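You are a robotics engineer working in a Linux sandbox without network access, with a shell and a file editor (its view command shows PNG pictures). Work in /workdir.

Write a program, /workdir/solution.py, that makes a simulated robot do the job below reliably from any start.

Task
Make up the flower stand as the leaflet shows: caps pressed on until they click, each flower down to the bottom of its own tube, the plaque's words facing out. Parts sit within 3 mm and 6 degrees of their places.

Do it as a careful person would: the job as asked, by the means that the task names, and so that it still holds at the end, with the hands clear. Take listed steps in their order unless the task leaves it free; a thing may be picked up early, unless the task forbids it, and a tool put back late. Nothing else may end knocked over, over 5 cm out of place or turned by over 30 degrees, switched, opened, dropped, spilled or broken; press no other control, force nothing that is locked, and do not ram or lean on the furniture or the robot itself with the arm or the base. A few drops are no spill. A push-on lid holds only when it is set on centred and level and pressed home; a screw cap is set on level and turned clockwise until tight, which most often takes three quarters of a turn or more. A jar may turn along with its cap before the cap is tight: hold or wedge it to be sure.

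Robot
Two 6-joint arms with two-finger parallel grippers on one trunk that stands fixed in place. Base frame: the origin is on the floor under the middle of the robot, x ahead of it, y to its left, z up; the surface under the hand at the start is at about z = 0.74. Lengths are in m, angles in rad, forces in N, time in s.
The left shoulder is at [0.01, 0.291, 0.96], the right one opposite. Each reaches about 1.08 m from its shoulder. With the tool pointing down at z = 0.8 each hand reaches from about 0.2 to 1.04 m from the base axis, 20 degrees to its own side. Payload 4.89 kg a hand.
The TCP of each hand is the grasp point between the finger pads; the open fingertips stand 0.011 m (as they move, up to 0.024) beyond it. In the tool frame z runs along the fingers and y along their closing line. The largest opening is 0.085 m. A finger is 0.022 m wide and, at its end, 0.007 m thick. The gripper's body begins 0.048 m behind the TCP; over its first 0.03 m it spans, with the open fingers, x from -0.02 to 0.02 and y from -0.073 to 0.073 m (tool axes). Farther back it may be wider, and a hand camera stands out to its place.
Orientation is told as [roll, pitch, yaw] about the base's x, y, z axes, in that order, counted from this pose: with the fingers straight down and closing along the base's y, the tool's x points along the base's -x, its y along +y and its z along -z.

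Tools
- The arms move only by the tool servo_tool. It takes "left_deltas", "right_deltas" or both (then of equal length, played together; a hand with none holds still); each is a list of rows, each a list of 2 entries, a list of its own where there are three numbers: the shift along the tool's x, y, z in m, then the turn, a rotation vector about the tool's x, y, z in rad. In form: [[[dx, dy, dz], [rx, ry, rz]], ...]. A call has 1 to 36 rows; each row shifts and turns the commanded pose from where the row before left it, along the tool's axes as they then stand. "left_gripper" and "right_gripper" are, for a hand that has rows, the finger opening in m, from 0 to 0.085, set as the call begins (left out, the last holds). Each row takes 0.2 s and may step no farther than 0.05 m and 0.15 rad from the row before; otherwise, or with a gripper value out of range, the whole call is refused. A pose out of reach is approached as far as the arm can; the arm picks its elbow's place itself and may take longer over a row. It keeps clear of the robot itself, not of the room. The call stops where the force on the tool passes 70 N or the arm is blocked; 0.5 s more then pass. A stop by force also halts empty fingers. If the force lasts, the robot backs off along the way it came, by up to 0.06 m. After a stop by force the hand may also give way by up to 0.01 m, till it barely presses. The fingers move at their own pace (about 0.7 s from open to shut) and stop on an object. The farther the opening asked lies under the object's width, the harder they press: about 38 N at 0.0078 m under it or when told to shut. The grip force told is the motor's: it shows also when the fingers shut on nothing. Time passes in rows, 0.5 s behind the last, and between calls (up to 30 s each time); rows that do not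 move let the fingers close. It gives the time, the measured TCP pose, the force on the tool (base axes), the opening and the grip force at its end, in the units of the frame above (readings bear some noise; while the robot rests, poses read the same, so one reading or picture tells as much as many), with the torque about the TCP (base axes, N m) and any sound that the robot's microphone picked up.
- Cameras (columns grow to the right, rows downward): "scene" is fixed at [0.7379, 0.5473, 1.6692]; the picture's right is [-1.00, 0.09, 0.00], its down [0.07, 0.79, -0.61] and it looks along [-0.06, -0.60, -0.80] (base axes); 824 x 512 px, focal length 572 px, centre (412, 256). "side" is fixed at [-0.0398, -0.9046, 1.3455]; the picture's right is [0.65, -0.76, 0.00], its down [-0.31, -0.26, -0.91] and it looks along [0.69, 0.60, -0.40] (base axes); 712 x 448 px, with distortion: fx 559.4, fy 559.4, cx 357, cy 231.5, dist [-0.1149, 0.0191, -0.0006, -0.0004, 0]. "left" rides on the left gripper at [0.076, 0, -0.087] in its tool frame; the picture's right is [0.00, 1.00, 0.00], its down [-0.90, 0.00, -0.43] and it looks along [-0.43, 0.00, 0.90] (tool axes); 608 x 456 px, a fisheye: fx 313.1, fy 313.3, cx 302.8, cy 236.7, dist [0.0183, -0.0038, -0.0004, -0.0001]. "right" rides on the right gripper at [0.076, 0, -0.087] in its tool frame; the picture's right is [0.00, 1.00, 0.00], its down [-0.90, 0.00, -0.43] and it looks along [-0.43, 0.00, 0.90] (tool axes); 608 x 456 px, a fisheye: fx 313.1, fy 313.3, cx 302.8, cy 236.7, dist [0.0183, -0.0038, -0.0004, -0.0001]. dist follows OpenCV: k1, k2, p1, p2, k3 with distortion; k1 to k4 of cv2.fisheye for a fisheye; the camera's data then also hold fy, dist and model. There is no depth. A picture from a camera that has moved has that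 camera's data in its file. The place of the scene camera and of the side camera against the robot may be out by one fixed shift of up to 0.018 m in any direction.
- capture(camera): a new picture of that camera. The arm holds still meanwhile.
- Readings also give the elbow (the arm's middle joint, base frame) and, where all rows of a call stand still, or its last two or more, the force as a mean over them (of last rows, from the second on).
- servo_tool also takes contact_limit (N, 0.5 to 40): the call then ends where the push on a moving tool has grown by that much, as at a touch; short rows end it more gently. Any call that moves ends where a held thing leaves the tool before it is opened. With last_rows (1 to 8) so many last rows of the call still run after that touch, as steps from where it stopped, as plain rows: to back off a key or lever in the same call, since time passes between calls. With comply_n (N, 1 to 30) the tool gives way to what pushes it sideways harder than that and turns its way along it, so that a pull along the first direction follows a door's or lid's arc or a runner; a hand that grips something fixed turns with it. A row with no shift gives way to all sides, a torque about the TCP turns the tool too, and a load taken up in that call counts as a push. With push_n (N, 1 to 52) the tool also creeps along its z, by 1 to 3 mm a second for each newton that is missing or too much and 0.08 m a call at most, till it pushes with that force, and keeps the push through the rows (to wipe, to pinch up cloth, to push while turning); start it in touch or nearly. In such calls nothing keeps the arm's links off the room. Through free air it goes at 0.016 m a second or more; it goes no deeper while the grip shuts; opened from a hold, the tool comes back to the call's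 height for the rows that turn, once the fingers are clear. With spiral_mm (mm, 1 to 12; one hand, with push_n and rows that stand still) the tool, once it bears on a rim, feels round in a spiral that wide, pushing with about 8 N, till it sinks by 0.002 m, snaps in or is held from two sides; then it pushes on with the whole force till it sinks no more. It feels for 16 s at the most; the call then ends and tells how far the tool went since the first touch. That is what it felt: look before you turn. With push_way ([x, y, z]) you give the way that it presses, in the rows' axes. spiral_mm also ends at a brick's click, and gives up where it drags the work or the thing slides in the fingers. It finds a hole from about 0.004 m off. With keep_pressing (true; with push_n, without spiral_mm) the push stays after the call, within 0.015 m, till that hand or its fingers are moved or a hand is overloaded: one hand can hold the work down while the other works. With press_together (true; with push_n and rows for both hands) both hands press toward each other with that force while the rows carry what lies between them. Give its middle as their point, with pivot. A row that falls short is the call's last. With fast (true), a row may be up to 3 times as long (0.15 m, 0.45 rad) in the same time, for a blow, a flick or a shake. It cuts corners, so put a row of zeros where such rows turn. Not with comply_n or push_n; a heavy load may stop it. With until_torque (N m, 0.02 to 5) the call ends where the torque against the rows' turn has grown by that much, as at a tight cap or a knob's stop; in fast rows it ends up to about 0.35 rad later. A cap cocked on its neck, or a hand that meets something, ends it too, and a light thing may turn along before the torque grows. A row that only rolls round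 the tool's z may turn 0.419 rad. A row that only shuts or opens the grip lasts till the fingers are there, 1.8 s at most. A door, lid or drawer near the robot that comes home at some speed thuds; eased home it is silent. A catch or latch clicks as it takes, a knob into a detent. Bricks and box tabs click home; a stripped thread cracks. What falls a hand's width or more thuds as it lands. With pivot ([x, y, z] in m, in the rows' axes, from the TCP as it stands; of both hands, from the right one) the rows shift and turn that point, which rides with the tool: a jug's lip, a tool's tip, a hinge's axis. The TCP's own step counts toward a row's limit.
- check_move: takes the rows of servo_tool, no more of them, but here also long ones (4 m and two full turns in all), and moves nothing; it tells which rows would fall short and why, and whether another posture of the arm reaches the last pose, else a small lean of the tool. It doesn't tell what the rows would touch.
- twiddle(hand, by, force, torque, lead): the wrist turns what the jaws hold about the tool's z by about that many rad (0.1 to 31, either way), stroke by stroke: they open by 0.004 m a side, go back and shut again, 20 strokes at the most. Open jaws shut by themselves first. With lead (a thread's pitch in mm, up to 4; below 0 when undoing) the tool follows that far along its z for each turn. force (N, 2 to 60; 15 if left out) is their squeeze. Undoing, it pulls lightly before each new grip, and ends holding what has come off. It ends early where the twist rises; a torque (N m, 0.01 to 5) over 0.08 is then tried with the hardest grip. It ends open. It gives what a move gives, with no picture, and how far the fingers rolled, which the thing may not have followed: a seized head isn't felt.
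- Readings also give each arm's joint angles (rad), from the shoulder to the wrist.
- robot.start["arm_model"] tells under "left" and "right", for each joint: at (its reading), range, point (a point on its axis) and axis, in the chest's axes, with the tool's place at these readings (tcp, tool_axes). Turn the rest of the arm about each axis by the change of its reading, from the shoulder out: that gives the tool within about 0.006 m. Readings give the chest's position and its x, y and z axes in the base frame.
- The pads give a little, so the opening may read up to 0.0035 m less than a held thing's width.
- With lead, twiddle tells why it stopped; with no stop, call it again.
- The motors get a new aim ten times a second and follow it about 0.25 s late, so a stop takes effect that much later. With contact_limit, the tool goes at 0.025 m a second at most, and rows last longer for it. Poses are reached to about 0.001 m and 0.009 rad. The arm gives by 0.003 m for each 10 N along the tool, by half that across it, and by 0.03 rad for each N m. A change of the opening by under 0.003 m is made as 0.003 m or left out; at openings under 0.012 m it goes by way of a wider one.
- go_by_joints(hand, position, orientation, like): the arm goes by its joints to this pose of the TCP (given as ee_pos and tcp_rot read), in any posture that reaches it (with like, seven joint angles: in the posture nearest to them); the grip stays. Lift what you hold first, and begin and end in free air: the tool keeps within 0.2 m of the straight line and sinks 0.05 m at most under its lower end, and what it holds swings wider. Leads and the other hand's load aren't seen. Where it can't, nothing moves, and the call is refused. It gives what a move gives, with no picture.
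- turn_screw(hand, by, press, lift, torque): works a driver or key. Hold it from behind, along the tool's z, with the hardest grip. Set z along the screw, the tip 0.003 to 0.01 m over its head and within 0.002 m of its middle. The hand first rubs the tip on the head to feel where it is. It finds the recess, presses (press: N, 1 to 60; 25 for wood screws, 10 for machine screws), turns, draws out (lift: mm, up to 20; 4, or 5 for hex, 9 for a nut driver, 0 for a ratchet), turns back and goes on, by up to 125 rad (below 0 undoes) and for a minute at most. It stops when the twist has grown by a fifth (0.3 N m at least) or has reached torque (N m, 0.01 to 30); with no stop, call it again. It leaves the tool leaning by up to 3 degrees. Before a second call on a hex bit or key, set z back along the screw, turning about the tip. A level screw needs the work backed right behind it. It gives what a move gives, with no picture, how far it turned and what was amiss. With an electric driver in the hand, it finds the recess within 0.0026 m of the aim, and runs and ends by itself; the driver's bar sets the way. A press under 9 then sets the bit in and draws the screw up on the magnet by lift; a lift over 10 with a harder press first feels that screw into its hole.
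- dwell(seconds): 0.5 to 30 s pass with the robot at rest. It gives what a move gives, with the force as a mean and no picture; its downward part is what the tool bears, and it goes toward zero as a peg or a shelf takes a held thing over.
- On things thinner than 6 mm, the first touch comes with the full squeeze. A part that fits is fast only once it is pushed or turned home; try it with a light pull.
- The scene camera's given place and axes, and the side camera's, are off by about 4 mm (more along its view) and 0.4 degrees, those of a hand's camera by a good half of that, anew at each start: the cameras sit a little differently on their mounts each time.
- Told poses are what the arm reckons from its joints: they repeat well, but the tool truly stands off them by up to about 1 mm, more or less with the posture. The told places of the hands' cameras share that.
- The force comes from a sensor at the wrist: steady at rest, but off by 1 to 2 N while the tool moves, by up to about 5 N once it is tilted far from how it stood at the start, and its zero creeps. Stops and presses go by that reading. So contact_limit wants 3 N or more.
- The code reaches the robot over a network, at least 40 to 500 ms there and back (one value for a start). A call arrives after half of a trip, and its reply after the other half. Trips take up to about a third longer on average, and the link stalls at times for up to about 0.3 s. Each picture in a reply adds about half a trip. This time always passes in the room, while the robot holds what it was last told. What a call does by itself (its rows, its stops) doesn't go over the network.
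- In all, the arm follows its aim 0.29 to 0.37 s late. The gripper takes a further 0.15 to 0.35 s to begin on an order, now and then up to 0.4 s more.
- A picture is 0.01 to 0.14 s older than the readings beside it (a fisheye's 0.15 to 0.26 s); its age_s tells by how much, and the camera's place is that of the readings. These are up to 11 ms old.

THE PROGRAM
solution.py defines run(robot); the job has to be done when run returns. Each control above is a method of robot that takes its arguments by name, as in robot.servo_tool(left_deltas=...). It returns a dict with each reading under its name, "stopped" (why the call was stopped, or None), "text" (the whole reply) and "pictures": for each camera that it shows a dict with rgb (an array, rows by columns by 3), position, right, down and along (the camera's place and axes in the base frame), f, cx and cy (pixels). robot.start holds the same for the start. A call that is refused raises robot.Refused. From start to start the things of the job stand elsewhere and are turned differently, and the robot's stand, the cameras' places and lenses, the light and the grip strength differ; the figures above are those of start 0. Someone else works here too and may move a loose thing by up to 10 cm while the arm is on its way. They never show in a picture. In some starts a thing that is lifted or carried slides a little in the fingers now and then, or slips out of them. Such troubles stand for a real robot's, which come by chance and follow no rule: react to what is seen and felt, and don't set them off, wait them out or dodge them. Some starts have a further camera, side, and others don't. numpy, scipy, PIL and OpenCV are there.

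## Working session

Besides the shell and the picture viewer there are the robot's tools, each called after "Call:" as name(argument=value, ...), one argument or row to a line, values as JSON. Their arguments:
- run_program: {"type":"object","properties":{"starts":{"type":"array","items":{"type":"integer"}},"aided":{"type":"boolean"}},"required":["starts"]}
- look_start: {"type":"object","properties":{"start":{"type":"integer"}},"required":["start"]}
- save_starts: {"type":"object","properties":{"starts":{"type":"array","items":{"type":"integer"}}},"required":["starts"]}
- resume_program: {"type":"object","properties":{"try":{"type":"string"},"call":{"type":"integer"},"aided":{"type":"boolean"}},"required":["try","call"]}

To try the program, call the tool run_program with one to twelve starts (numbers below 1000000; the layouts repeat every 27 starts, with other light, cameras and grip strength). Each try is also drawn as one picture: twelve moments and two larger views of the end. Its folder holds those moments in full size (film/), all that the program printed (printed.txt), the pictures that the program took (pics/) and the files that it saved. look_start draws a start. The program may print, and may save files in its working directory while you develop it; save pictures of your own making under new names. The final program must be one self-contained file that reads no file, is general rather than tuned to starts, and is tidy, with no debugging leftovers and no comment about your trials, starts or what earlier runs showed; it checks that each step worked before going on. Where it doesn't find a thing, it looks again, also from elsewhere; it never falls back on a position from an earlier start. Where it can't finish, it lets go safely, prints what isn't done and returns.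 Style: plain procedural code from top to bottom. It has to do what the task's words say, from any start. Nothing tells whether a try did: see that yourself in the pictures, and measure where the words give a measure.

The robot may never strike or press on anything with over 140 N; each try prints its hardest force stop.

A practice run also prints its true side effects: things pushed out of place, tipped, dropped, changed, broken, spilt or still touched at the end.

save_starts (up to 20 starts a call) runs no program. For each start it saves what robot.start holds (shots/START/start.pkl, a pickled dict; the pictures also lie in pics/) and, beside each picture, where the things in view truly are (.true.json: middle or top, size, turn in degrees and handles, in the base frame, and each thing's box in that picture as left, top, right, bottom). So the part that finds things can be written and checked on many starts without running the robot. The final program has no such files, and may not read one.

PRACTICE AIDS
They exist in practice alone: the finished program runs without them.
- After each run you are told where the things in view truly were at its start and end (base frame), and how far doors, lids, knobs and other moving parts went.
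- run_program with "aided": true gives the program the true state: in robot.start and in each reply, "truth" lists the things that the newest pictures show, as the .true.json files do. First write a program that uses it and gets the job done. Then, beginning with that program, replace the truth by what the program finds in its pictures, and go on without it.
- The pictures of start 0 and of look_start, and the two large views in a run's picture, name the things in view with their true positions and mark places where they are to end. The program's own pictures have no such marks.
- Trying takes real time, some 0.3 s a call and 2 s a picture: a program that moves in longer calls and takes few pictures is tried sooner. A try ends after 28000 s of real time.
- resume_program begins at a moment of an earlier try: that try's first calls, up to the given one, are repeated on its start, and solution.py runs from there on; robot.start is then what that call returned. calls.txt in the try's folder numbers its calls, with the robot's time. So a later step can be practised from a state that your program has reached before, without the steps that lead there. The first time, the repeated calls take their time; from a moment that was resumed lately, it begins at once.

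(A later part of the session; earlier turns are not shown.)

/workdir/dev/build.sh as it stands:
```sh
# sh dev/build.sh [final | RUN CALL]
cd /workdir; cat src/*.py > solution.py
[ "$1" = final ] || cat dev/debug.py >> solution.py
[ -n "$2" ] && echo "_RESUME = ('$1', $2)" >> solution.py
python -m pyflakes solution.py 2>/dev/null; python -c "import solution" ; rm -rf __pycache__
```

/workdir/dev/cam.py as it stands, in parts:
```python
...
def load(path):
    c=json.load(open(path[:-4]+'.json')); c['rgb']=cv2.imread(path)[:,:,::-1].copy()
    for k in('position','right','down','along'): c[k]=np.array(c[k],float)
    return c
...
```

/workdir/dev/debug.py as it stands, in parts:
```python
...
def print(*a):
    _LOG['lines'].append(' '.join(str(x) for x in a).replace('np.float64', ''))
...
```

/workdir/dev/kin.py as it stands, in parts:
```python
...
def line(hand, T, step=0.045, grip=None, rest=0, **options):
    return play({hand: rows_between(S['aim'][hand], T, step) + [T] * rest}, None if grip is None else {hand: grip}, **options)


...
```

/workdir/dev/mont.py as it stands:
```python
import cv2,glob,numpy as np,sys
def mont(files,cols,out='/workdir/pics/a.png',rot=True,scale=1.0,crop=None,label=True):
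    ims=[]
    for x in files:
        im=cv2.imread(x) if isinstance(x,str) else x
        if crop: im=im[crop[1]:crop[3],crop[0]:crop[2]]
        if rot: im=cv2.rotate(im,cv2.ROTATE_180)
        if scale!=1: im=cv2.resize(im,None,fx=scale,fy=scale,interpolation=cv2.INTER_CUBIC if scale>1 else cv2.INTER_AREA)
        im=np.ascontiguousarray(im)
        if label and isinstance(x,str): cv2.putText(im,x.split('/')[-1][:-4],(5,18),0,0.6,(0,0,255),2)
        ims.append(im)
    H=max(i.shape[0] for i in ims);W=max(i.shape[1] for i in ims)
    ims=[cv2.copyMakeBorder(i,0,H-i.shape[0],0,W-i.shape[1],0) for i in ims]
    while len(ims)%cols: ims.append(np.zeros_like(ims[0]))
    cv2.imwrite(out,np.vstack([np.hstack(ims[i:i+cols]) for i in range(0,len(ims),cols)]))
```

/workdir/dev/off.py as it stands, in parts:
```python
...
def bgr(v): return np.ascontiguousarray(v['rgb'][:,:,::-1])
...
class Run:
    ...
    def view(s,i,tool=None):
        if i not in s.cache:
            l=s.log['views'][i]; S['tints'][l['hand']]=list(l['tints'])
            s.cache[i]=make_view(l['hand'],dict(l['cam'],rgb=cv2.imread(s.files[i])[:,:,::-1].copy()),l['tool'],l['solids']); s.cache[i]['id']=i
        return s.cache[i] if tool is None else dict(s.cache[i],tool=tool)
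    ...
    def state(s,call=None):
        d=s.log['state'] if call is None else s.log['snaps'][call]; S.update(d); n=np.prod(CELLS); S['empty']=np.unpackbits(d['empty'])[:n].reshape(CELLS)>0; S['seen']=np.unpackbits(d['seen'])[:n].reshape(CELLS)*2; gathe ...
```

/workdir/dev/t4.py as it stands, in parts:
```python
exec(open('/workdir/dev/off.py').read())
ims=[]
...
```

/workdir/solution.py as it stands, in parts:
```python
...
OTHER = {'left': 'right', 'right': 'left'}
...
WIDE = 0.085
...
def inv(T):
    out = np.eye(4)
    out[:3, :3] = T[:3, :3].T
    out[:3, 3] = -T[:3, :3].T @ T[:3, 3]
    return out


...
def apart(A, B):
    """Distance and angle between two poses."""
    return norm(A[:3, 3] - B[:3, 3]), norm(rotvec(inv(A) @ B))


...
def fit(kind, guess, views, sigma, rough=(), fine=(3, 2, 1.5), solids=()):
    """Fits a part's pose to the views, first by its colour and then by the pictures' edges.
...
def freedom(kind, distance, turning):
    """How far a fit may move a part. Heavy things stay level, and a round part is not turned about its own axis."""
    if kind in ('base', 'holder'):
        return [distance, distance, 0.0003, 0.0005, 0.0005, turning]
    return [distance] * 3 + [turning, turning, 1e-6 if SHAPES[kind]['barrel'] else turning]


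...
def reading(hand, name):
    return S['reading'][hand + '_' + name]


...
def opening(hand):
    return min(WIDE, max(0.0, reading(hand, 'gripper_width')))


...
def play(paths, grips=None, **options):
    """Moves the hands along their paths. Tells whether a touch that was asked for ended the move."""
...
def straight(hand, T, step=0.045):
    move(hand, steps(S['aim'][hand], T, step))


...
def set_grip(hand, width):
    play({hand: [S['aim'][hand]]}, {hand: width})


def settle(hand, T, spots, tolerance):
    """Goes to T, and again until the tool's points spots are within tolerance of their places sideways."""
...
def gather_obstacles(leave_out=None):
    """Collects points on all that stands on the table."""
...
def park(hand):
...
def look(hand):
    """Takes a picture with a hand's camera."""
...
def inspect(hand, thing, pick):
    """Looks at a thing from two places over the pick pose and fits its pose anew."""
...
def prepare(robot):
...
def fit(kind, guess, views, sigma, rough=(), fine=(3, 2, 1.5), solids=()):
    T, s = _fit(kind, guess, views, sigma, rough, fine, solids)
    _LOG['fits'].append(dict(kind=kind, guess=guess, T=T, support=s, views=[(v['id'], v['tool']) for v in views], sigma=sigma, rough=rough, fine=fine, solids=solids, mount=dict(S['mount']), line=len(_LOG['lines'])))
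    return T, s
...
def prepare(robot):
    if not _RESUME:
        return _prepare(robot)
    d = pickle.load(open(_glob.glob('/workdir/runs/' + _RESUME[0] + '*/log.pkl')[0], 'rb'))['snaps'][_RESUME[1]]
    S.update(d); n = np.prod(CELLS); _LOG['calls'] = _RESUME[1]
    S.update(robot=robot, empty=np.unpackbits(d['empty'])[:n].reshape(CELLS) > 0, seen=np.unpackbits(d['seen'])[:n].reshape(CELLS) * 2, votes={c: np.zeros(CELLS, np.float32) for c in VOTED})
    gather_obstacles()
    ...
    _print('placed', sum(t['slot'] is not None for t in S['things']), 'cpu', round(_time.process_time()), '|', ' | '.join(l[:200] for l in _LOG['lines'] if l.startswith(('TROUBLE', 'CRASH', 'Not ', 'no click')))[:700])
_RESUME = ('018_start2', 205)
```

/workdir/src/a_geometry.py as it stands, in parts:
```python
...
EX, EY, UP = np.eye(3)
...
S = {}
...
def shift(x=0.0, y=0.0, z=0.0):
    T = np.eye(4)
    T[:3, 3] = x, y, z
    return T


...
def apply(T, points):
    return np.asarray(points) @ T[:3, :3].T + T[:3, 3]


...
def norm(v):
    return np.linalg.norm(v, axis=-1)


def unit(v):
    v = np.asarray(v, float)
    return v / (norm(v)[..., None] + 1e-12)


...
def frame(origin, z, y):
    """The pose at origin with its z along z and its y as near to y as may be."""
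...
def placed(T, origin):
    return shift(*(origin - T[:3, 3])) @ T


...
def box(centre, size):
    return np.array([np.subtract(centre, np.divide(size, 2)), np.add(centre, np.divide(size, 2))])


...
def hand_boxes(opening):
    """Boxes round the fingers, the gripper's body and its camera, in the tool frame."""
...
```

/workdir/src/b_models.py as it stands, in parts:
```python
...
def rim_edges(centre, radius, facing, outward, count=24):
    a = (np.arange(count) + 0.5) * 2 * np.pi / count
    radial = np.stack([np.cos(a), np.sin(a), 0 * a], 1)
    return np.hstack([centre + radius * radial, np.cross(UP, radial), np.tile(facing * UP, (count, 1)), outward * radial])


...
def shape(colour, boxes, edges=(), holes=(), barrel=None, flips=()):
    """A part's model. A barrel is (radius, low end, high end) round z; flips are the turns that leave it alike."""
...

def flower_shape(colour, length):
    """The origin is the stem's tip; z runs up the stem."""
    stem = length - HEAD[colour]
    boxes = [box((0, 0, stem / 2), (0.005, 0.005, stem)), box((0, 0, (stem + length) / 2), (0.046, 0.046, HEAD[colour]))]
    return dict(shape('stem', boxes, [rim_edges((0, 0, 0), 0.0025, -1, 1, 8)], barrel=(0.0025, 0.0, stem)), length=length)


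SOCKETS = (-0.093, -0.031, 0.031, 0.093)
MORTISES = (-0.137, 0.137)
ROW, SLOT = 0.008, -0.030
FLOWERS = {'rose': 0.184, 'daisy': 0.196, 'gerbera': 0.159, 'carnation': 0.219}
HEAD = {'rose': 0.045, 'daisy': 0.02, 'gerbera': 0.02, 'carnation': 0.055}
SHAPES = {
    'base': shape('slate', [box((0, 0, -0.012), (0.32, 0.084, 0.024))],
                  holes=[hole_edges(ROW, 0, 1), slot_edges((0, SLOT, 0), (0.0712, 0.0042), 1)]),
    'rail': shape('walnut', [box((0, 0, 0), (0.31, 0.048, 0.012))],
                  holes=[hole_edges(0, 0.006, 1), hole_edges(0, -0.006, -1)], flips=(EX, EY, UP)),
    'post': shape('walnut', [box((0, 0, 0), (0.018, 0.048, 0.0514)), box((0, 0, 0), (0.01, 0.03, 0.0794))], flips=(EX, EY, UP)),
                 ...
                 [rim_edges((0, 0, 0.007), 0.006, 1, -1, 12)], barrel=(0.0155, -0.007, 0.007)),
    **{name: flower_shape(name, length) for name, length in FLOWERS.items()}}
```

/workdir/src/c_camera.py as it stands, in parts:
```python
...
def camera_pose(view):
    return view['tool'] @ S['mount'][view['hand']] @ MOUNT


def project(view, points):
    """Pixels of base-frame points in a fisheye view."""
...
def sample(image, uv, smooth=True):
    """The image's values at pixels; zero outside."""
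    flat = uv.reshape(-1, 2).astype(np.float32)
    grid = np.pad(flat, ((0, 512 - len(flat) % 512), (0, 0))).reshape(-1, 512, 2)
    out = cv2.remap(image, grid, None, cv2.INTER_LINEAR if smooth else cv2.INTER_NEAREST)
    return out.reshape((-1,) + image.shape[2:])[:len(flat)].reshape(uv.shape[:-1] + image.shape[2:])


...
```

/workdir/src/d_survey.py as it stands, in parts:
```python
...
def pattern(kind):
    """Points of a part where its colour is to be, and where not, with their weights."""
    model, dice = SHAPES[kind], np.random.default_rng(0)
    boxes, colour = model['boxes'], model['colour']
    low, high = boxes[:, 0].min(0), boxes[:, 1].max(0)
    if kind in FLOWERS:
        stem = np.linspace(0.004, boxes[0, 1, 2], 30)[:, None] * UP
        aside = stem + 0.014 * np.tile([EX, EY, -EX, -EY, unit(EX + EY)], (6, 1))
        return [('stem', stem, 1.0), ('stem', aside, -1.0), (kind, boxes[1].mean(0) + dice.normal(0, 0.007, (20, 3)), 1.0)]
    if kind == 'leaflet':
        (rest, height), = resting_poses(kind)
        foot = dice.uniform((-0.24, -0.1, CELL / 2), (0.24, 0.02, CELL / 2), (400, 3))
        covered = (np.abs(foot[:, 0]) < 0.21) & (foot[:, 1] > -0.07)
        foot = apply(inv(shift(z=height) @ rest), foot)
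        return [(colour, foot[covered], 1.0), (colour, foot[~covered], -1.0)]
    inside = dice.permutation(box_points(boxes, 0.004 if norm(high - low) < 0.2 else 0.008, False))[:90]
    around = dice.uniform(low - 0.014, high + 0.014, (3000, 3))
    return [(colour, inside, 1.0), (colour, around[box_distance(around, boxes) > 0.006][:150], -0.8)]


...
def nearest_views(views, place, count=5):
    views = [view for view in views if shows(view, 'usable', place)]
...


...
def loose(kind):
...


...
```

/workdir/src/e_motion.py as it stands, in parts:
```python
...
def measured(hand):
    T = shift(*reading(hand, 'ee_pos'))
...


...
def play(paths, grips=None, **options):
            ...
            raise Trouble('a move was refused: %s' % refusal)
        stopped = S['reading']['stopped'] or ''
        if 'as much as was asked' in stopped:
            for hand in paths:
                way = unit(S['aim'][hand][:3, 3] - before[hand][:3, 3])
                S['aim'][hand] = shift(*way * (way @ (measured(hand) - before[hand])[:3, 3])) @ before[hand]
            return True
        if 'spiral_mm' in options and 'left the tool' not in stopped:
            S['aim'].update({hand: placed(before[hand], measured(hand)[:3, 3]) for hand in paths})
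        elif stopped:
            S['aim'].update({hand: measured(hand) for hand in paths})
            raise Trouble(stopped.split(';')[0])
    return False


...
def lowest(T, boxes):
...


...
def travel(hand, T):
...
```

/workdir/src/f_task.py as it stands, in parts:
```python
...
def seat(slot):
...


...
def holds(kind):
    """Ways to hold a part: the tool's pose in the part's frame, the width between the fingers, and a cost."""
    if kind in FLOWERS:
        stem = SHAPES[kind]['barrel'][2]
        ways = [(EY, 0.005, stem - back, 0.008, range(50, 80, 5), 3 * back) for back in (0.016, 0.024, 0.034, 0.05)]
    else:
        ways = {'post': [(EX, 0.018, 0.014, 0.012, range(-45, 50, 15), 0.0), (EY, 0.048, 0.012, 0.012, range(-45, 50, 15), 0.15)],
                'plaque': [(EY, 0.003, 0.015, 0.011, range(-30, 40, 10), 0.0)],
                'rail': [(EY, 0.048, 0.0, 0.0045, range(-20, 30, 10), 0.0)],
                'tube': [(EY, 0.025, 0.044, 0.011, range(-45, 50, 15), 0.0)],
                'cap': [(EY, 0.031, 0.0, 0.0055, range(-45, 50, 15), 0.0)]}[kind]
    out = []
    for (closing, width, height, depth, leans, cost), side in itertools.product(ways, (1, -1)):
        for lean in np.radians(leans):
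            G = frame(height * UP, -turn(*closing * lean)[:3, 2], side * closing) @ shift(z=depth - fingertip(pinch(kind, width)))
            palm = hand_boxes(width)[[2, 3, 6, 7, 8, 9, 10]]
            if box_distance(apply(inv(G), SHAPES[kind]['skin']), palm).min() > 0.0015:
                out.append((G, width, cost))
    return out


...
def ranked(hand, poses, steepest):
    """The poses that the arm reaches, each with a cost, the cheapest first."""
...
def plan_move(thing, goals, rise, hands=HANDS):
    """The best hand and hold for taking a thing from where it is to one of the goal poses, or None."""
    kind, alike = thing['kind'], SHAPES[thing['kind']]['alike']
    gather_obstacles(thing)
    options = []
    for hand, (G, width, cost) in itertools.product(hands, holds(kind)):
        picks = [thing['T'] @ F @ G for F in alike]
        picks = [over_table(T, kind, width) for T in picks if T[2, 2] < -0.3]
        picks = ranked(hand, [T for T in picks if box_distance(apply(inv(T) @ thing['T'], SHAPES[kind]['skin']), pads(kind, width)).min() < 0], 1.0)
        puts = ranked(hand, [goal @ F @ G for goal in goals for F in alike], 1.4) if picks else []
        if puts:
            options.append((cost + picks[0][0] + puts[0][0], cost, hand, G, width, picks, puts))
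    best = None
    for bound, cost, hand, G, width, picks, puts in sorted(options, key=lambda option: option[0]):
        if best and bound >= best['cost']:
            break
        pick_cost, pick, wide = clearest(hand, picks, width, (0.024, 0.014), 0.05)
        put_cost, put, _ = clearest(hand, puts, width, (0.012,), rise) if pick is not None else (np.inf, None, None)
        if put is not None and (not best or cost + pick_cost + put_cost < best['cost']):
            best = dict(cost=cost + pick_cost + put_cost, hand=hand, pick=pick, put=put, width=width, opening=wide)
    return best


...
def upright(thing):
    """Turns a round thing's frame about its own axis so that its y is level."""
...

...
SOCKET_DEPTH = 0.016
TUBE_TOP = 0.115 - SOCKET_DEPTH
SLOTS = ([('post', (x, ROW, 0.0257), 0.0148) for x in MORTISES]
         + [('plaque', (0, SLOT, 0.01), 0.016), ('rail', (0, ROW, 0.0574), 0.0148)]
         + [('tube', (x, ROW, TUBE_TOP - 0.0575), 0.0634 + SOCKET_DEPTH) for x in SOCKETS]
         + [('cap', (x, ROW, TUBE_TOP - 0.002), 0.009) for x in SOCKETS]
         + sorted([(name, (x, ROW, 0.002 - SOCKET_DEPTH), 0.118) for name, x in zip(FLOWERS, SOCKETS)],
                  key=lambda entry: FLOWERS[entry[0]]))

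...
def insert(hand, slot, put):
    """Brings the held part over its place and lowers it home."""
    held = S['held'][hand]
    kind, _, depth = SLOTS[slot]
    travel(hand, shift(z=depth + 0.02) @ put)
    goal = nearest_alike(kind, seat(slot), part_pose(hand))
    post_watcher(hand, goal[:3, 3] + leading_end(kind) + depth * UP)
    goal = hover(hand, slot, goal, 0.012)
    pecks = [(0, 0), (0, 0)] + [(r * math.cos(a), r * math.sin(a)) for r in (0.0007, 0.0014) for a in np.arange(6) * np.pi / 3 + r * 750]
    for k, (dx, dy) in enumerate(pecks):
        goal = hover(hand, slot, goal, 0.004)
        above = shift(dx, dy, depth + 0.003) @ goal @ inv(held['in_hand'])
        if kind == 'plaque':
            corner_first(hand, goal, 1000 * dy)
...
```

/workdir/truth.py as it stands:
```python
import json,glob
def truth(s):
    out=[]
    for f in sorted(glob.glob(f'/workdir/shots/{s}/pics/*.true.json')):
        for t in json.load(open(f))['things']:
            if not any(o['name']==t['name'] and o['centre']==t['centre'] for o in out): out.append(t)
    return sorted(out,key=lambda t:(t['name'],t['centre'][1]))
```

View /workdir/pics/a.png

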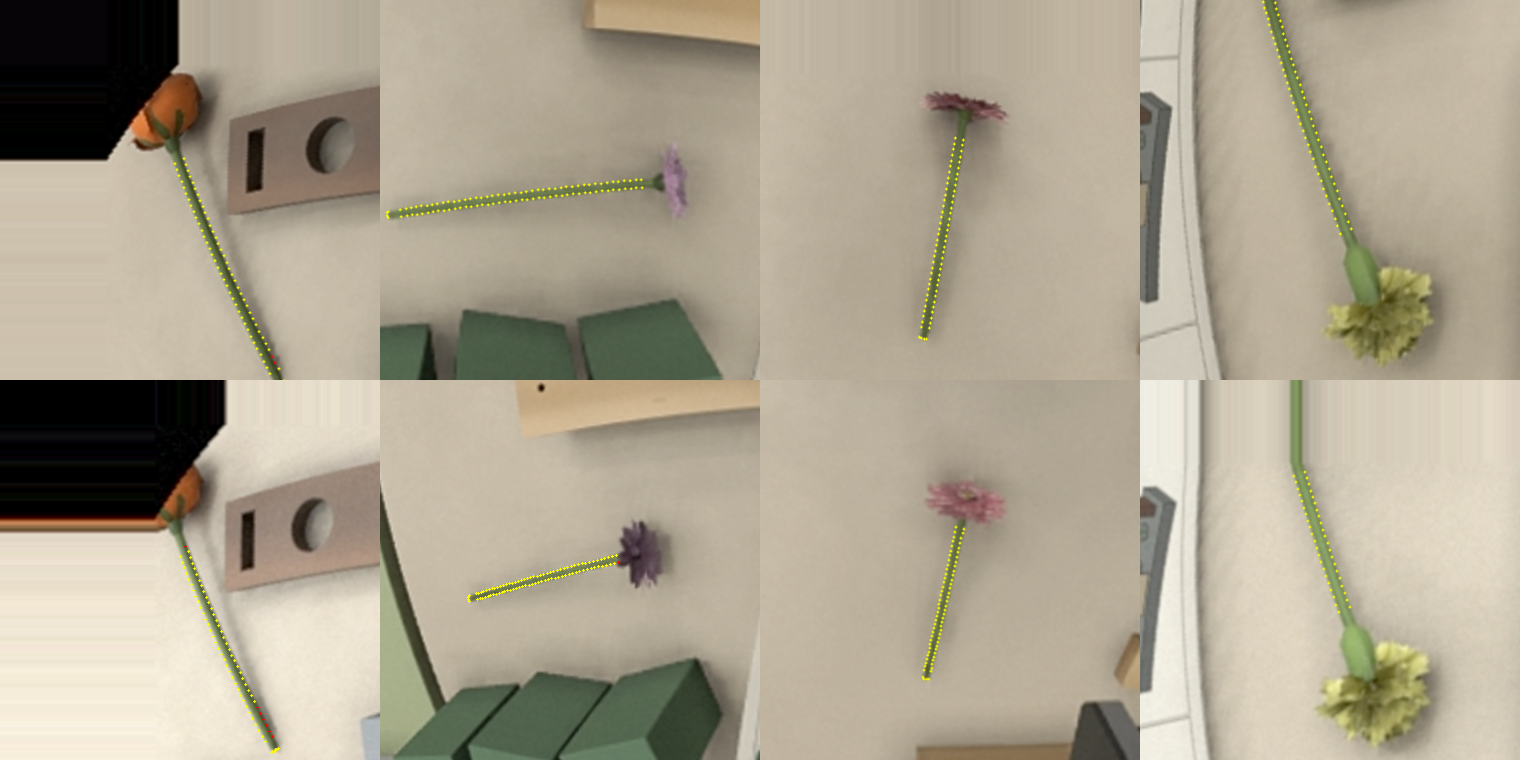

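```bash
cd /workdir; cat > /tmp/v.py <<'E'
exec(open('/workdir/dev/off.py').read())
best={k:[] for k in FLOWERS}
for r in ('018_start2','018_start1','018_start3','018_start4'):
    R=Run(r); R.state(min(R.log['snaps']))
    V=[R.view(i) for i in range(18)]
    for k in FLOWERS:
        if not loose(k): print('no',k,r); continue
        T=loose(k)[0]['T']; c=apply(T,(0,0,FLOWERS[k]-0.02))
        for v in nearest_views(V,c,4):
            s=camera_pose(v)[:3,3]-c
            F=frame(T[:3,3],T[:3,2],np.cross(T[:3,2],s))
            y,z=np.meshgrid(np.arange(-40,40,0.2),np.arange(230,110,-0.2))
            im=sample(bgr(v),project(v,apply(F,np.stack([0*y,y,z],-1)/1000)))
            for zz in range(110,231,10):
                cv2.line(im,(0,int((230-zz)*5)),(12,int((230-zz)*5)),(0,0,0),1); cv2.putText(im,str(zz),(14,int((230-zz)*5)+4),0,0.4,(0,0,0))
            best[k].append((abs(unit(s)@T[:3,2])+norm(s),im))
cv2.imwrite('pics/a.png',np.vstack([np.hstack([sorted(best[k],key=lambda x:x[0])[i][1] for k in FLOWERS]) for i in (0,1)]))
from truth import truth
import collections
sz=collections.defaultdict(set)
for s in range(30):
    d=json.load(open('/workdir/shots/%d/pics/000_scene.true.json'%s))
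    for t in (d if isinstance(d,list) else d['things']):
        sz[t['name']].add(tuple(t['size']))
print(dict(sz))
E
python /tmp/v.py
```

```text
{'slate stand base': {(0.32, 0.084, 0.024)}, 'stand post': {(0.018, 0.048, 0.081)}, 'top rail': {(0.31, 0.048, 0.012)}, 'water tube': {(0.025, 0.025, 0.115)}, 'short rose': {(0.047, 0.045, 0.184)}, 'short daisy': {(0.054, 0.05, 0.196)}, 'short gerbera': {(0.055, 0.055, 0.159)}, 'short carnation': {(0.051, 0.051, 0.219)}, 'gift plaque': {(0.07, 0.003, 0.052)}, 'tube cap': {(0.032, 0.03, 0.014)}}
```

View /workdir/pics/a.png

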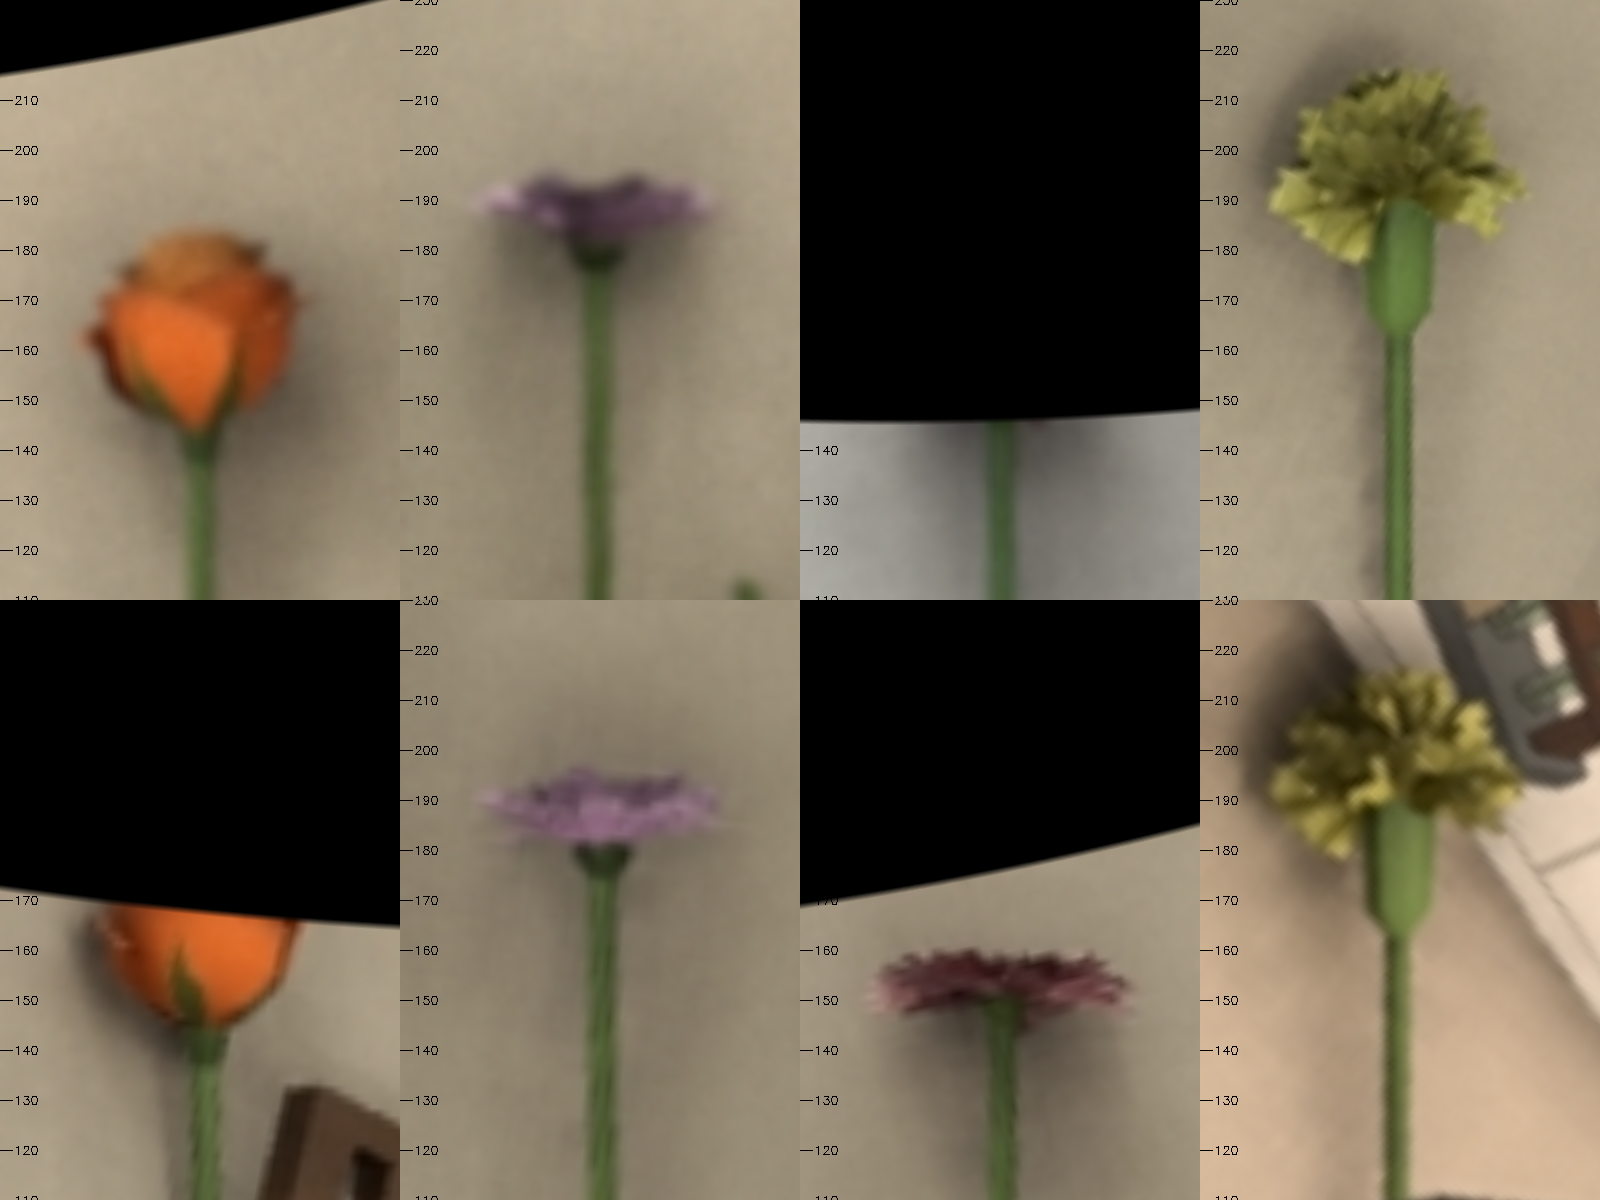

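```bash
cd /workdir; python - <<'E'
p='src/b_models.py'; s=open(p).read()
a=s.index("def flower_shape("); b=s.index("SOCKETS = (")
s=s[:a]+'''def flower_shape(stem, neck, length, width):
    """Stem, calyx and head. The origin is the stem's tip; z runs up the stem."""
    boxes = [box((0, 0, (low + high) / 2), (size, size, high - low))
             for low, high, size in ((0, stem, 0.005), (stem, neck, 0.011), (neck, length, 0.9 * width))]
    return shape('stem', boxes, [rim_edges((0, 0, 0), 0.0027, -1, 1, 8)], barrel=(0.0027, 0.0, stem))


'''+s[b:]
s=s.replace("""FLOWERS = {'rose': 0.184, 'daisy': 0.196, 'gerbera': 0.159, 'carnation': 0.219}
HEAD = {'rose': 0.045, 'daisy': 0.02, 'gerbera': 0.02, 'carnation': 0.055}
""","""FLOWERS = {'rose': (0.138, 0.148, 0.184, 0.045), 'daisy': (0.175, 0.183, 0.196, 0.052),
           'gerbera': (0.142, 0.148, 0.159, 0.055), 'carnation': (0.163, 0.18, 0.219, 0.051)}
""")
s=s.replace("{name: flower_shape(name, length) for name, length in FLOWERS.items()}","{name: flower_shape(*sizes) for name, sizes in FLOWERS.items()}")
open(p,'w').write(s)
p='src/d_survey.py'; s=open(p).read()
s=s.replace("(kind, boxes[1].mean(0)","(kind, boxes[2].mean(0)")
open(p,'w').write(s)
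p='src/e_motion.py'; s=open(p).read()
s=s.replace("""            S['aim'].update({hand: placed(before[hand], measured(hand)[:3, 3]) for hand in paths})
""","""            S['aim'].update({hand: measured(hand) if stopped else placed(before[hand], measured(hand)[:3, 3]) for hand in paths})
""")
open(p,'w').write(s)
p='src/f_task.py'; s=open(p).read()
s=s.replace("""        stem = SHAPES[kind]['barrel'][2]
        ways = [(EY, 0.005, stem - back, 0.008, range(50, 80, 5), 3 * back) for back in (0.016, 0.024, 0.034, 0.05)]
""","""        stem, neck, _, width = FLOWERS[kind]
        ways = []
        for lean in range(50, 80, 5):
            slope, half = math.tan(math.radians(90 - lean)), 0.012 / math.sin(math.radians(lean))
            highest = min(neck - half - slope * width / 2, stem - half)
            ways += [(EY, 0.0055, highest - back, 0.008, [lean], 0.0) for back in (0.0, 0.015, 0.035)]
""")
s=s.replace("""        puts = ranked(hand, [goal @ F @ G for goal in goals for F in alike], 1.4) if picks else []
""","""        short = max(0.0, FLOWER_DEPTH + 0.003 - lowest(G, hand_boxes(width)[[0, 4]])) if kind in FLOWERS else 0.0
        cost += 25 * short
        puts = ranked(hand, [shift(z=short) @ goal @ F @ G for goal in goals for F in alike], 1.4) if picks else []
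""")
s=s.replace("TUBE_TOP = 0.115 - SOCKET_DEPTH\n","TUBE_TOP = 0.115 - SOCKET_DEPTH\nFLOWER_DEPTH = 0.118\n").replace("0.002 - SOCKET_DEPTH), 0.118)","0.002 - SOCKET_DEPTH), FLOWER_DEPTH)").replace("key=lambda entry: FLOWERS[entry[0]]))","key=lambda entry: FLOWERS[entry[0]][2]))")
s=s.replace("""    travel(hand, shift(z=depth + 0.02) @ put)
""","""    travel(hand, shift(z=depth + 0.02 + seat(slot)[2, 3] - (put @ held['in_hand'])[2, 3]) @ put)
""")
open(p,'w').write(s)
E
cat > /tmp/v.py <<'E'
exec(open('/workdir/dev/off.py').read())
R=Run('020_start2'); R.state(411)
for slot in range(12,16):
    k=SLOTS[slot][0]; t=loose(k)[0]; upright(t); t0=time.time()
    p=plan_move(t,[seat(slot)],0.138)
    print(k,time.time()-t0, p and (p['hand'],p['cost'],p['pick'][:3,2],p['put'][:3,2],p['put'][:3,0],p['put'][:3,3]*1000,p['opening']))
E
python /tmp/v.py;  sh dev/build.sh 020_start2 411; head -5 runs/020_start2/calls.txt; tail -2 runs/020_start2/calls.txt
```

```text
gerbera 0.5613529682159424 ('left', np.float64(2.3906895546744407), array([ 0.33, -0.26, -0.91]), array([-0.46, -0.74, -0.5 ]), array([-0.26, -0.42,  0.87]), array([621.05,  34.22, 892.75]), 0.0295)
rose 0.5957262516021729 ('left', np.float64(2.329685641920383), array([ 0.14,  0.05, -0.99]), array([-0.7 , -0.66, -0.26]), array([-0.19, -0.18,  0.97]), array([629.12, 156.92, 887.95]), 0.0295)
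daisy 0.2969245910644531 ('right', np.float64(1.398000324909709), array([ 0.07, -0.39, -0.92]), array([ 0.63,  0.59, -0.5 ]), array([-0.36, -0.34, -0.87]), array([605.16,  74.36, 897.36]), 0.0295)
carnation 0.5610933303833008 ('left', np.float64(1.4232850374905), array([ 0.12, -0.3 , -0.95]), array([-0.66, -0.62, -0.42]), array([-0.31, -0.29,  0.91]), array([622.4 , -29.65, 906.71]), 0.0295)
1 1.0 s servo_tool
2 2.2 s servo_tool
3 5.0 s servo_tool
4 5.3 s capture
5 5.8 s capture
410 754.2 s capture
411 754.8 s capture
```

Call:
resume_program(
  try="020_start2",
  call=411,
)

```text
start 2: the program ran to its end; ended at 1526 s after 374 calls; force stops 0; side effects: ts daisy broken; ts gerbera broken; ts carnation broken; ts carnation is still touched; picture: runs/021_start2/film.png
truly, at the start (base frame, m): slate stand base middle [0.607, 0.053, 0.752], turned -92.0 degrees; stand post middle [0.502, 0.438, 0.78], turned -102.0 degrees; stand post middle [0.569, 0.26, 0.78], turned -161.0 degrees; top rail middle [0.471, -0.04, 0.746], turned 86.0 degrees; water tube middle [0.739, 0.38, 0.805], turned -84.0 degrees; short rose middle [0.485, -0.211, 0.752], turned -73.0 degrees; water tube middle [0.744, 0.321, 0.805], turned -84.0 degrees; short daisy middle [0.861, -0.454, 0.754], turned -169.0 degrees; water tube middle [0.75, 0.261, 0.805], turned -84.0 degrees; short gerbera middle [0.547, -0.412, 0.755], turned 141.0 degrees; water tube middle [0.756, 0.201, 0.805], turned -84.0 degrees; short carnation middle [0.759, -0.07, 0.754], turned -151.0 degrees; gift plaque middle [0.616, -0.211, 0.772], turned -103.0 degrees; tube cap middle [0.469, 0.362, 0.747], turned -115.0 degrees; tube cap middle [0.51, 0.213, 0.747], turned -31.0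 degrees; tube cap middle [0.829, 0.43, 0.747], turned 90.0 degrees
truly, at the end (base frame, m): slate stand base middle [0.607, 0.053, 0.752], turned -92.0 degrees; stand post middle [0.619, 0.19, 0.79], turned -92.0 degrees; stand post middle [0.61, -0.084, 0.79], turned 88.0 degrees; top rail middle [0.614, 0.054, 0.822], turned 88.0 degrees; water tube middle [0.612, -0.04, 0.806], turned -128.0 degrees; short rose middle [0.617, 0.146, 0.845], turned -60.0 degrees; water tube middle [0.614, 0.021, 0.805], turned -74.0 degrees; short daisy middle [0.615, 0.085, 0.851], turned 99.0 degrees; water tube middle [0.616, 0.085, 0.805], turned -73.0 degrees; short gerbera middle [0.615, 0.021, 0.832], turned -104.0 degrees; water tube middle [0.618, 0.146, 0.805], turned -74.0 degrees; short carnation middle [0.61, -0.039, 0.963], turned 164.0 degrees; gift plaque middle [0.577, 0.055, 0.774], turned -91.0 degrees; tube cap middle [0.61, -0.039, 0.861], turned -175.0 degrees; tube cap middle [0.618, 0.146, 0.861], turned -30.0 degrees; tube cap middle [0.616, 0.085, 0.861], turned 40.0 degrees
placed 15 cpu 24 | TROUBLE the carnation does not go in
```

```bash
cd /workdir; cat $(ls -d runs/* | tail -1)/log.txt | cut -c1-200 | tr -d ',()' 
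```

```text
0 FILL 12 gerbera call 411 t 754
1   look gerbera 0.93 [1.2 3.9]
2   plan left 2.39 [ 0.517 -0.404  0.774] 25 60 0.0295
3   short 2.1 4 [1.1 -1.1 -3.5]
4   mate 0.87 [  0.4   0.7 118.2]
5   measure [0.0 [0.0 0.0] 0.94 [0.7 0.4]] 0.9 [-0.9  0.7 -0.9] [-41.  -22.4   0. ]
6   mate 0.89 [  0.3   0.6 118.4]
7   measure [0.0 [0.0 0.0] 0.94 [0.7 0.6]] 0.86 [ 0.   1.1 -0.3] [-40.8 -23.3   0. ]
8   peck 0 False 32.9 [1.8 -0.1 -0.1] 2.9
9   seated 0.53 [-0.4 -0.8 -0. ] 0.9
10 FILL 13 rose call 446 t 825
11   short 2.1 2 [0.8 0.1 0.8]
12   look rose 0.93 [2.  1.9]
13   plan left 2.33 [ 0.45  -0.223  0.774] 8 75 0.0295
14   mate 0.89 [ 1.000e-01 -7.000e-01  1.186e+02]
15   measure [0.29 [0.2 0.3] 0.89 [0.2 1.9]] 0.92 [-1.1 -1.   3. ] [-1.5 13.3 -0. ]
16   mate 0.88 [  0.2  -1.1 118.7]
17   measure [0.44 [0.2 0.8] 0.9 [0.2 2.0]] 0.9 [ 0.4 -0.2  0.4] [-4.8 -1.1  0. ]
18   peck 0 False 10.3 [1.9 -0.2 -0.1] 4.0
19   short 2.2 3 [1.4 -0.3 -0.2]
20   seated 0.68 [-0.1 -1.3 -0. ] 0.6
21 FILL 14 daisy call 481 t 903
22   look daisy 0.97 [1.3 4.5]
23   plan right 1.81 [ 0.852 -0.404  0.774] 19 65 0.0295
24   mate 0.66 [ -0.2   1.5 117.5]
25   measure [0.0 [0.0 0.0] 0.91 [1.2 0.6]] 0.77 [-0.9  1.1  1.5] [-0.4  0.1 -0. ]
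26   mate 0.76 [-1.000e-01  1.600e+00  1.175e+02]
27   measure [0.0 [0.0 0.0] 0.92 [1.1 0.7]] 0.8 [0.2 0.  1. ] [-0.4 -2.7  0. ]
28   peck 0 True 6.2 [1.4 -0.1 -3.9] 2.9
29   more True 6.0 [1.7 -0.4 -3.0]
30   mate 0.81 [ -0.   2. 118.]
31   measure [0.0 [0.0 0.0] 0.91 [1.2 0.6]] 0.74 [-0.1  0.2 -0.9] [ 0.8 -0.4 -0. ]
32   peck 1 True 5.0 [1.2 -0.3 -4.2] 2.9
33   more True 5.1 [1.7 -0.3 -3.2]
34   mate 0.79 [  0.3   2.  118.1]
35   measure [0.0 [0.0 0.0] 0.92 [1.1 0.7]] 0.77 [-0.5 -0.5 -0.5] [-0.8  3.8 -0. ]
36   peck 2 True 4.8 [1.6 -0.3 -4.2] 2.9
37   more True 4.8 [1.6 0.0 -3.2]
38   mate 0.8 [  0.2   2.  118.2]
39   measure [0.0 [0.0 0.0] 0.92 [1.0 0.6]] 0.77 [ 0.1  0.3 -1.3] [-0.2 -1.3  0. ]
40   peck 3 True 3.4 [1.7 -0.6 -3.6] 2.9
41   more True 3.3 [1.8 -0.2 -3.0]
42   short 2.9 6 [1.3 0.0 -5.2]
43   mate 0.78 [ -0.7   2.2 118.3]
44   measure [0.0 [0.0 0.0] 0.91 [1.1 0.6]] 0.76 [-0.1  0.3  0.8] [ 1.2  1.9 -0. ]
45   peck 4 True 4.2 [1.4 -0.1 -4.0] 2.4
46   more True 4.1 [1.4 -0.3 -2.9]
47   short 2.6 4 [1.1 -0.4 -5.1]
48   mate 0.86 [ -1.9   3.2 118.1]
49   measure [0.0 [0.0 0.0] 0.91 [1.9 0.6]] 0.77 [-0.  -0.1 -1.5] [-0.7 -1.1  0. ]
50   peck 5 True 2.6 [1.3 -0.4 -3.5] 2.4
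51   more True 2.6 [1.1 -0.5 -3.4]
52   mate 0.78 [  0.    2.4 118.1]
53   measure [0.0 [0.0 0.0] 0.91 [1.3 1.1]] 0.74 [ 0.1 -0.2 -0.3] [0.4 0.1 0. ]
54   peck 6 True 2.3 [1.7 -0.4 -3.2] 2.4
55   more True 2.4 [2.1 -0.4 -2.9]
56   seated 0.64 [ 0.   1.6 -0. ] 0.9
57 FILL 15 carnation call 590 t 1130
58   short 2.2 10 [1.2 -0.3 0.7]
59   short 2.3 5 [-0.3 -0.2 -0.1]
60   look carnation 0.92 [0.7 1.3]
61   plan right 1.43 [ 0.739 -0.028  0.775] 19 65 0.0295
62   short 2.3 4 [1.7 0.0 -0.4]
63   mate 0.86 [ -0.5   0.4 118.3]
64   measure [0.5 [0.3 0.3] 0.9 [0.7 0.2]] 0.8 [ 0.3 -0.7 -2.2] [2.2 2.3 0. ]
65   mate 0.83 [ -0.5   0.5 118.3]
66   measure [0.62 [0.4 0.2] 0.9 [0.6 0.4]] 0.8 [-0.1 -0.   2.9] [ 0.1 -0.3 -0. ]
67   peck 0 True 4.9 [1.9 -0.7 -3.0] 2.9
68   more True 4.9 [2.2 -0.7 -2.2]
69   mate 0.83 [ -0.7   0.5 118.3]
70   measure [0.62 [0.3 0.6] 0.91 [0.9 0.5]] 0.78 [-0.2  0.3  2.4] [-0.4  0.1 -0. ]
71   peck 1 True 7.4 [2.1 -0.3 -2.8] 2.9
72   more True 7.3 [1.7 -0.5 -2.5]
73   short 3.0 4 [1.8 -0.5 -4.2]
74   mate 0.83 [ -0.    0.8 118.5]
75   measure [0.64 [0.4 1.0] 0.92 [0.6 0.3]] 0.76 [-0.2 -0.3  1.6] [-1.1  2.3 -0. ]
76   peck 2 True 8.8 [1.8 -0.6 -2.9] 2.9
77   more True 8.8 [2.2 -0.3 -2.3]
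78   mate 0.83 [1.000e-01 9.000e-01 1.185e+02]
79   measure [0.64 [0.3 0.1] 0.92 [0.7 0.2]] 0.76 [0.3 0.1 0.1] [ 0.3 -1.  -0. ]
80   peck 3 True 9.2 [2.2 -0.6 -2.8] 2.9
81   more True 9.1 [2.4 -0.3 -2.5]
82   mate 0.83 [1.000e-01 1.000e+00 1.186e+02]
83   measure [0.64 [0.3 0.4] 0.91 [0.7 0.2]] 0.77 [-0.2  0.   1.1] [-0.3  0.1 -0. ]
84   peck 4 True 10.2 [2.1 -0.6 -2.8] 2.9
85   more True 10.2 [1.9 -0.6 -3.0]
86   mate 0.83 [ -0.9   0.8 118.4]
87   measure [0.67 [0.4 0.3] 0.91 [0.6 0.2]] 0.8 [ 0.1 -0.3  0.7] [ 0.2 -0.2 -0. ]
88   peck 5 True 10.7 [1.9 -0.3 -2.9] 2.9
89   more True 10.8 [1.9 -0.2 -2.6]
90   mate 0.82 [-2.600e+00  1.000e-01  1.183e+02]
91   measure [0.67 [0.3 0.1] 0.9 [0.8 0.2]] 0.76 [-0.1  0.4  1.2] [ 0.1 -1.1  0. ]
92   peck 6 True 12.0 [2.1 -0.5 -2.8] 2.9
93   more True 12.0 [2.6 -0.4 -2.1]
94   mate 0.84 [-3.500e+00 -1.000e-01  1.187e+02]
95   measure [0.67 [0.5 0.4] 0.91 [0.8 0.5]] 0.77 [-0.7  0.1  2. ] [-0.3  3.7 -0. ]
96   peck 7 True 14.0 [2.1 -0.4 -3.4] 2.9
97   more True 13.9 [2.4 -0.1 -2.5]
98   mate 0.85 [ -3.3   0.8 118.7]
99   measure [0.67 [0.3 0.1] 0.92 [0.7 0.2]] 0.8 [ 0.5 -0.5  1.8] [ 0.8 -0.6 -0. ]
100   peck 8 True 15.7 [2.3 -0.3 -1.9] 2.9
101   more True 15.9 [2.4 -0.2 -2.4]
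102   mate 0.87 [ -3.8   0.5 118.7]
103   measure [0.69 [0.4 0.4] 0.91 [0.8 0.2]] 0.78 [-0.5  0.1 -0. ] [-0.5  4.5  0. ]
104   peck 9 True 15.6 [2.5 0.0 -2.4] 2.9
105   more True 15.5 [2.4 -0.1 -2.2]
106   mate 0.88 [ -4.2   1.  118.7]
107   measure [0.69 [0.3 0.4] 0.91 [0.8 0.6]] 0.76 [0.  0.1 1.2] [ 0.   0.1 -0. ]
108   peck 10 True 16.8 [2.7 -0.5 -2.2] 2.9
109   more True 16.7 [2.8 0.0 -2.2]
110   mate 0.88 [ -3.9   1.3 118.7]
111   measure [0.69 [0.4 0.5] 0.91 [0.7 0.2]] 0.77 [-0.2  0.   0.4] [-0.4  0.2 -0. ]
112   peck 11 True 17.4 [2.0 -0.2 -3.4] 2.9
113   more True 17.2 [2.8 -0.5 -2.2]
114   mate 0.88 [ -3.8   1.4 118.7]
115   measure [0.69 [0.3 0.8] 0.91 [0.8 0.4]] 0.78 [ 0.3 -0.1  1.8] [ 0.3 -1.6 -0. ]
116   peck 12 True 19.1 [1.8 -0.2 -2.7] 2.9
117   more True 19.0 [2.6 0.1 -2.0]
118   mate 0.88 [ -4.    1.1 118.7]
119   measure [0.69 [0.3 0.1] 0.91 [0.8 0.5]] 0.76 [-0.7 -0.   1.3] [-0.6  4.2  0. ]
120   peck 13 True 20.3 [2.0 -0.1 -3.0] 2.9
121   more True 20.2 [2.5 -0.2 -2.3]
122 TROUBLE the carnation does not go in
```

```bash
cd /workdir
cat > dev/exp5.py <<'E'
ASK = dict(rose=ASKS[0], daisy=ASKS[1], gerbera=ASKS[2], carnation=ASKS[3])
def _run(robot):
    prepare(robot)
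    for slot in range(12, 16):
        kind = SLOTS[slot][0]; thing = loose(kind)[0]; upright(thing)
        plan = plan_move(thing, [seat(slot)], 0.138); hand = plan['hand']
        gather_obstacles(); park(OTHER[hand]); set_grip(hand, WIDE)
        inspect(hand, thing, plan['pick'])
        plan = plan_move(thing, [seat(slot)], 0.138, [hand]); gather_obstacles()
        set_grip(hand, plan['opening']); above = shift(z=0.04) @ plan['pick']
        travel(hand, above); settle(hand, above, np.zeros(3), 0.0008); straight(hand, plan['pick'], 0.01)
        for w in ASK[kind]:
            set_grip(hand, w * 1e-3); a = (round(opening(hand) * 1e3, 1), reading(hand, 'gripper_force'))
            play({hand: [S['aim'][hand]] * 3})
            print(kind, 'asked', w, a, round(opening(hand) * 1e3, 1), reading(hand, 'gripper_force'))
        in_hand = inv(measured(hand)) @ thing['T']
        try:
            straight(hand, shift(z=0.03) @ plan['pick'], 0.01)
            g = measured(hand) @ in_hand
            T, s = fit(kind, g, [look(hand)], freedom(kind, 0.002, 0.05), (14, 7))
            print('  lifted', round(opening(hand) * 1e3, 1), reading(hand, 'gripper_force'), round(s, 2), np.round(apart(T, g), 3))
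            straight(hand, shift(z=0.001) @ plan['pick'], 0.01)
        except Trouble as t:
            print('  ', t)
        set_grip(hand, plan['opening']); straight(hand, above)
E
sh dev/build.sh 018_start2 34; echo "ASKS=[(4.5,),(4.0,),(3.0,),(0.0,)]" >> solution.py; cat dev/exp5.py >> solution.py
```

```text
(no output)
```

Call:
resume_program(
  try="018_start2",
  call=34,
)

```text
start 2: the program ran to its end; ended at 197 s after 68 calls; force stops 0; side effects: ts daisy broken; ts carnation broken; picture: runs/022_start2/film.png
truly, at the start (base frame, m): slate stand base middle [0.607, 0.053, 0.752], turned -92.0 degrees; stand post middle [0.502, 0.438, 0.78], turned -102.0 degrees; stand post middle [0.569, 0.26, 0.78], turned -161.0 degrees; top rail middle [0.471, -0.04, 0.746], turned 86.0 degrees; water tube middle [0.739, 0.38, 0.805], turned -84.0 degrees; short rose middle [0.485, -0.211, 0.752], turned -73.0 degrees; water tube middle [0.744, 0.321, 0.805], turned -84.0 degrees; short daisy middle [0.861, -0.454, 0.754], turned -169.0 degrees; water tube middle [0.75, 0.261, 0.805], turned -84.0 degrees; short gerbera middle [0.547, -0.412, 0.755], turned 141.0 degrees; water tube middle [0.756, 0.201, 0.805], turned -84.0 degrees; short carnation middle [0.759, -0.07, 0.754], turned -151.0 degrees; gift plaque middle [0.616, -0.211, 0.772], turned -103.0 degrees; tube cap middle [0.469, 0.362, 0.747], turned -115.0 degrees; tube cap middle [0.51, 0.213, 0.747], turned -31.0 degrees; tube cap middle [0.829, 0.43, 0.747], turned 90.0 degrees
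truly, at the end (base frame, m): slate stand base middle [0.607, 0.053, 0.752], turned -92.0 degrees; stand post middle [0.502, 0.438, 0.78], turned -102.0 degrees; stand post middle [0.569, 0.26, 0.78], turned -161.0 degrees; top rail middle [0.471, -0.04, 0.746], turned 86.0 degrees; water tube middle [0.739, 0.38, 0.805], turned -84.0 degrees; short rose middle [0.483, -0.212, 0.752], turned -72.0 degrees; water tube middle [0.744, 0.321, 0.805], turned -84.0 degrees; short daisy middle [0.866, -0.451, 0.751], turned -160.0 degrees; water tube middle [0.75, 0.261, 0.805], turned -84.0 degrees; short gerbera middle [0.547, -0.412, 0.755], turned 141.0 degrees; water tube middle [0.756, 0.201, 0.805], turned -84.0 degrees; short carnation middle [0.759, -0.07, 0.754], turned -151.0 degrees; gift plaque middle [0.616, -0.211, 0.772], turned -103.0 degrees; tube cap middle [0.469, 0.362, 0.747], turned -115.0 degrees; tube cap middle [0.51, 0.213, 0.747], turned -31.0 degrees; tube cap middle [0.829, 0.43, 0.747], turned 90.0 degrees
placed 0 cpu 5 |
```

```bash
cd /workdir; cat $(ls -d runs/* | tail -1)/log.txt | cut -c1-200 | tr -d ',()' 
```

```text
0   look gerbera 0.92 [1.7 3.2]
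1 gerbera asked 3.0 4.8 11.0 4.5 10.0
2   lifted 4.5 10.4 0.38 [0.    0.011]
3   look rose 0.96 [1.7 3.4]
4 rose asked 4.5 4.5 41.0 4.0 40.5
5   lifted 4.0 40.5 0.46 [0.    0.001]
6   look daisy 0.97 [0.8 2.1]
7 daisy asked 4.0 4.0 40.2 3.2 39.5
8   lifted 2.9 39.1 0.46 [0.001 0.006]
9   look carnation 0.93 [1.3 1.6]
10 carnation asked 0.0 3.5 40.7 3.2 39.9
11   lifted 2.9 38.9 0.0 [0. 0.]
```

```bash
cd /workdir; cat > dev/exp5.py <<'E'
def _run(robot):
    prepare(robot)
    for slot in range(12, 16):
        kind = SLOTS[slot][0]; thing = loose(kind)[0]; upright(thing)
        plan = plan_move(thing, [seat(slot)], 0.138); hand = plan['hand']
        gather_obstacles(); park(OTHER[hand]); set_grip(hand, WIDE)
        inspect(hand, thing, plan['pick'])
        plan = plan_move(thing, [seat(slot)], 0.138, [hand]); gather_obstacles()
        set_grip(hand, plan['opening']); above = shift(z=0.04) @ plan['pick']
        travel(hand, above); settle(hand, above, np.zeros(3), 0.0008); straight(hand, plan['pick'], 0.01)
        for seq in ASK[kind]:
            out = []
            for w in seq:
                set_grip(hand, w * 1e-3); a = (round(opening(hand) * 1e3, 1), reading(hand, 'gripper_force'))
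                play({hand: [S['aim'][hand]] * 3})
                out += ['| asked', w, a, round(opening(hand) * 1e3, 1), reading(hand, 'gripper_force')]
            print(kind, hand, *out)
            set_grip(hand, 0.014)
        set_grip(hand, plan['opening']); straight(hand, above)
E
sh dev/build.sh 018_start2 34; cat >> solution.py <<'E'
ASK=dict(gerbera=[(3,),(3,),(2,),(3,),(1,)], rose=[(w,) for w in (7,6,5.5,5,4.5,4,3.5,3,2.5,2,1.5,1,3,3)]+[(4.5,1.5),(0,3.5),(7,4),(6.5,3.5)], daisy=[(3,),(3,),(2,),(3,)], carnation=[(6,3),(6.5,3),(7,3)])
E
cat dev/exp5.py >> solution.py
```

```text
(no output)
```

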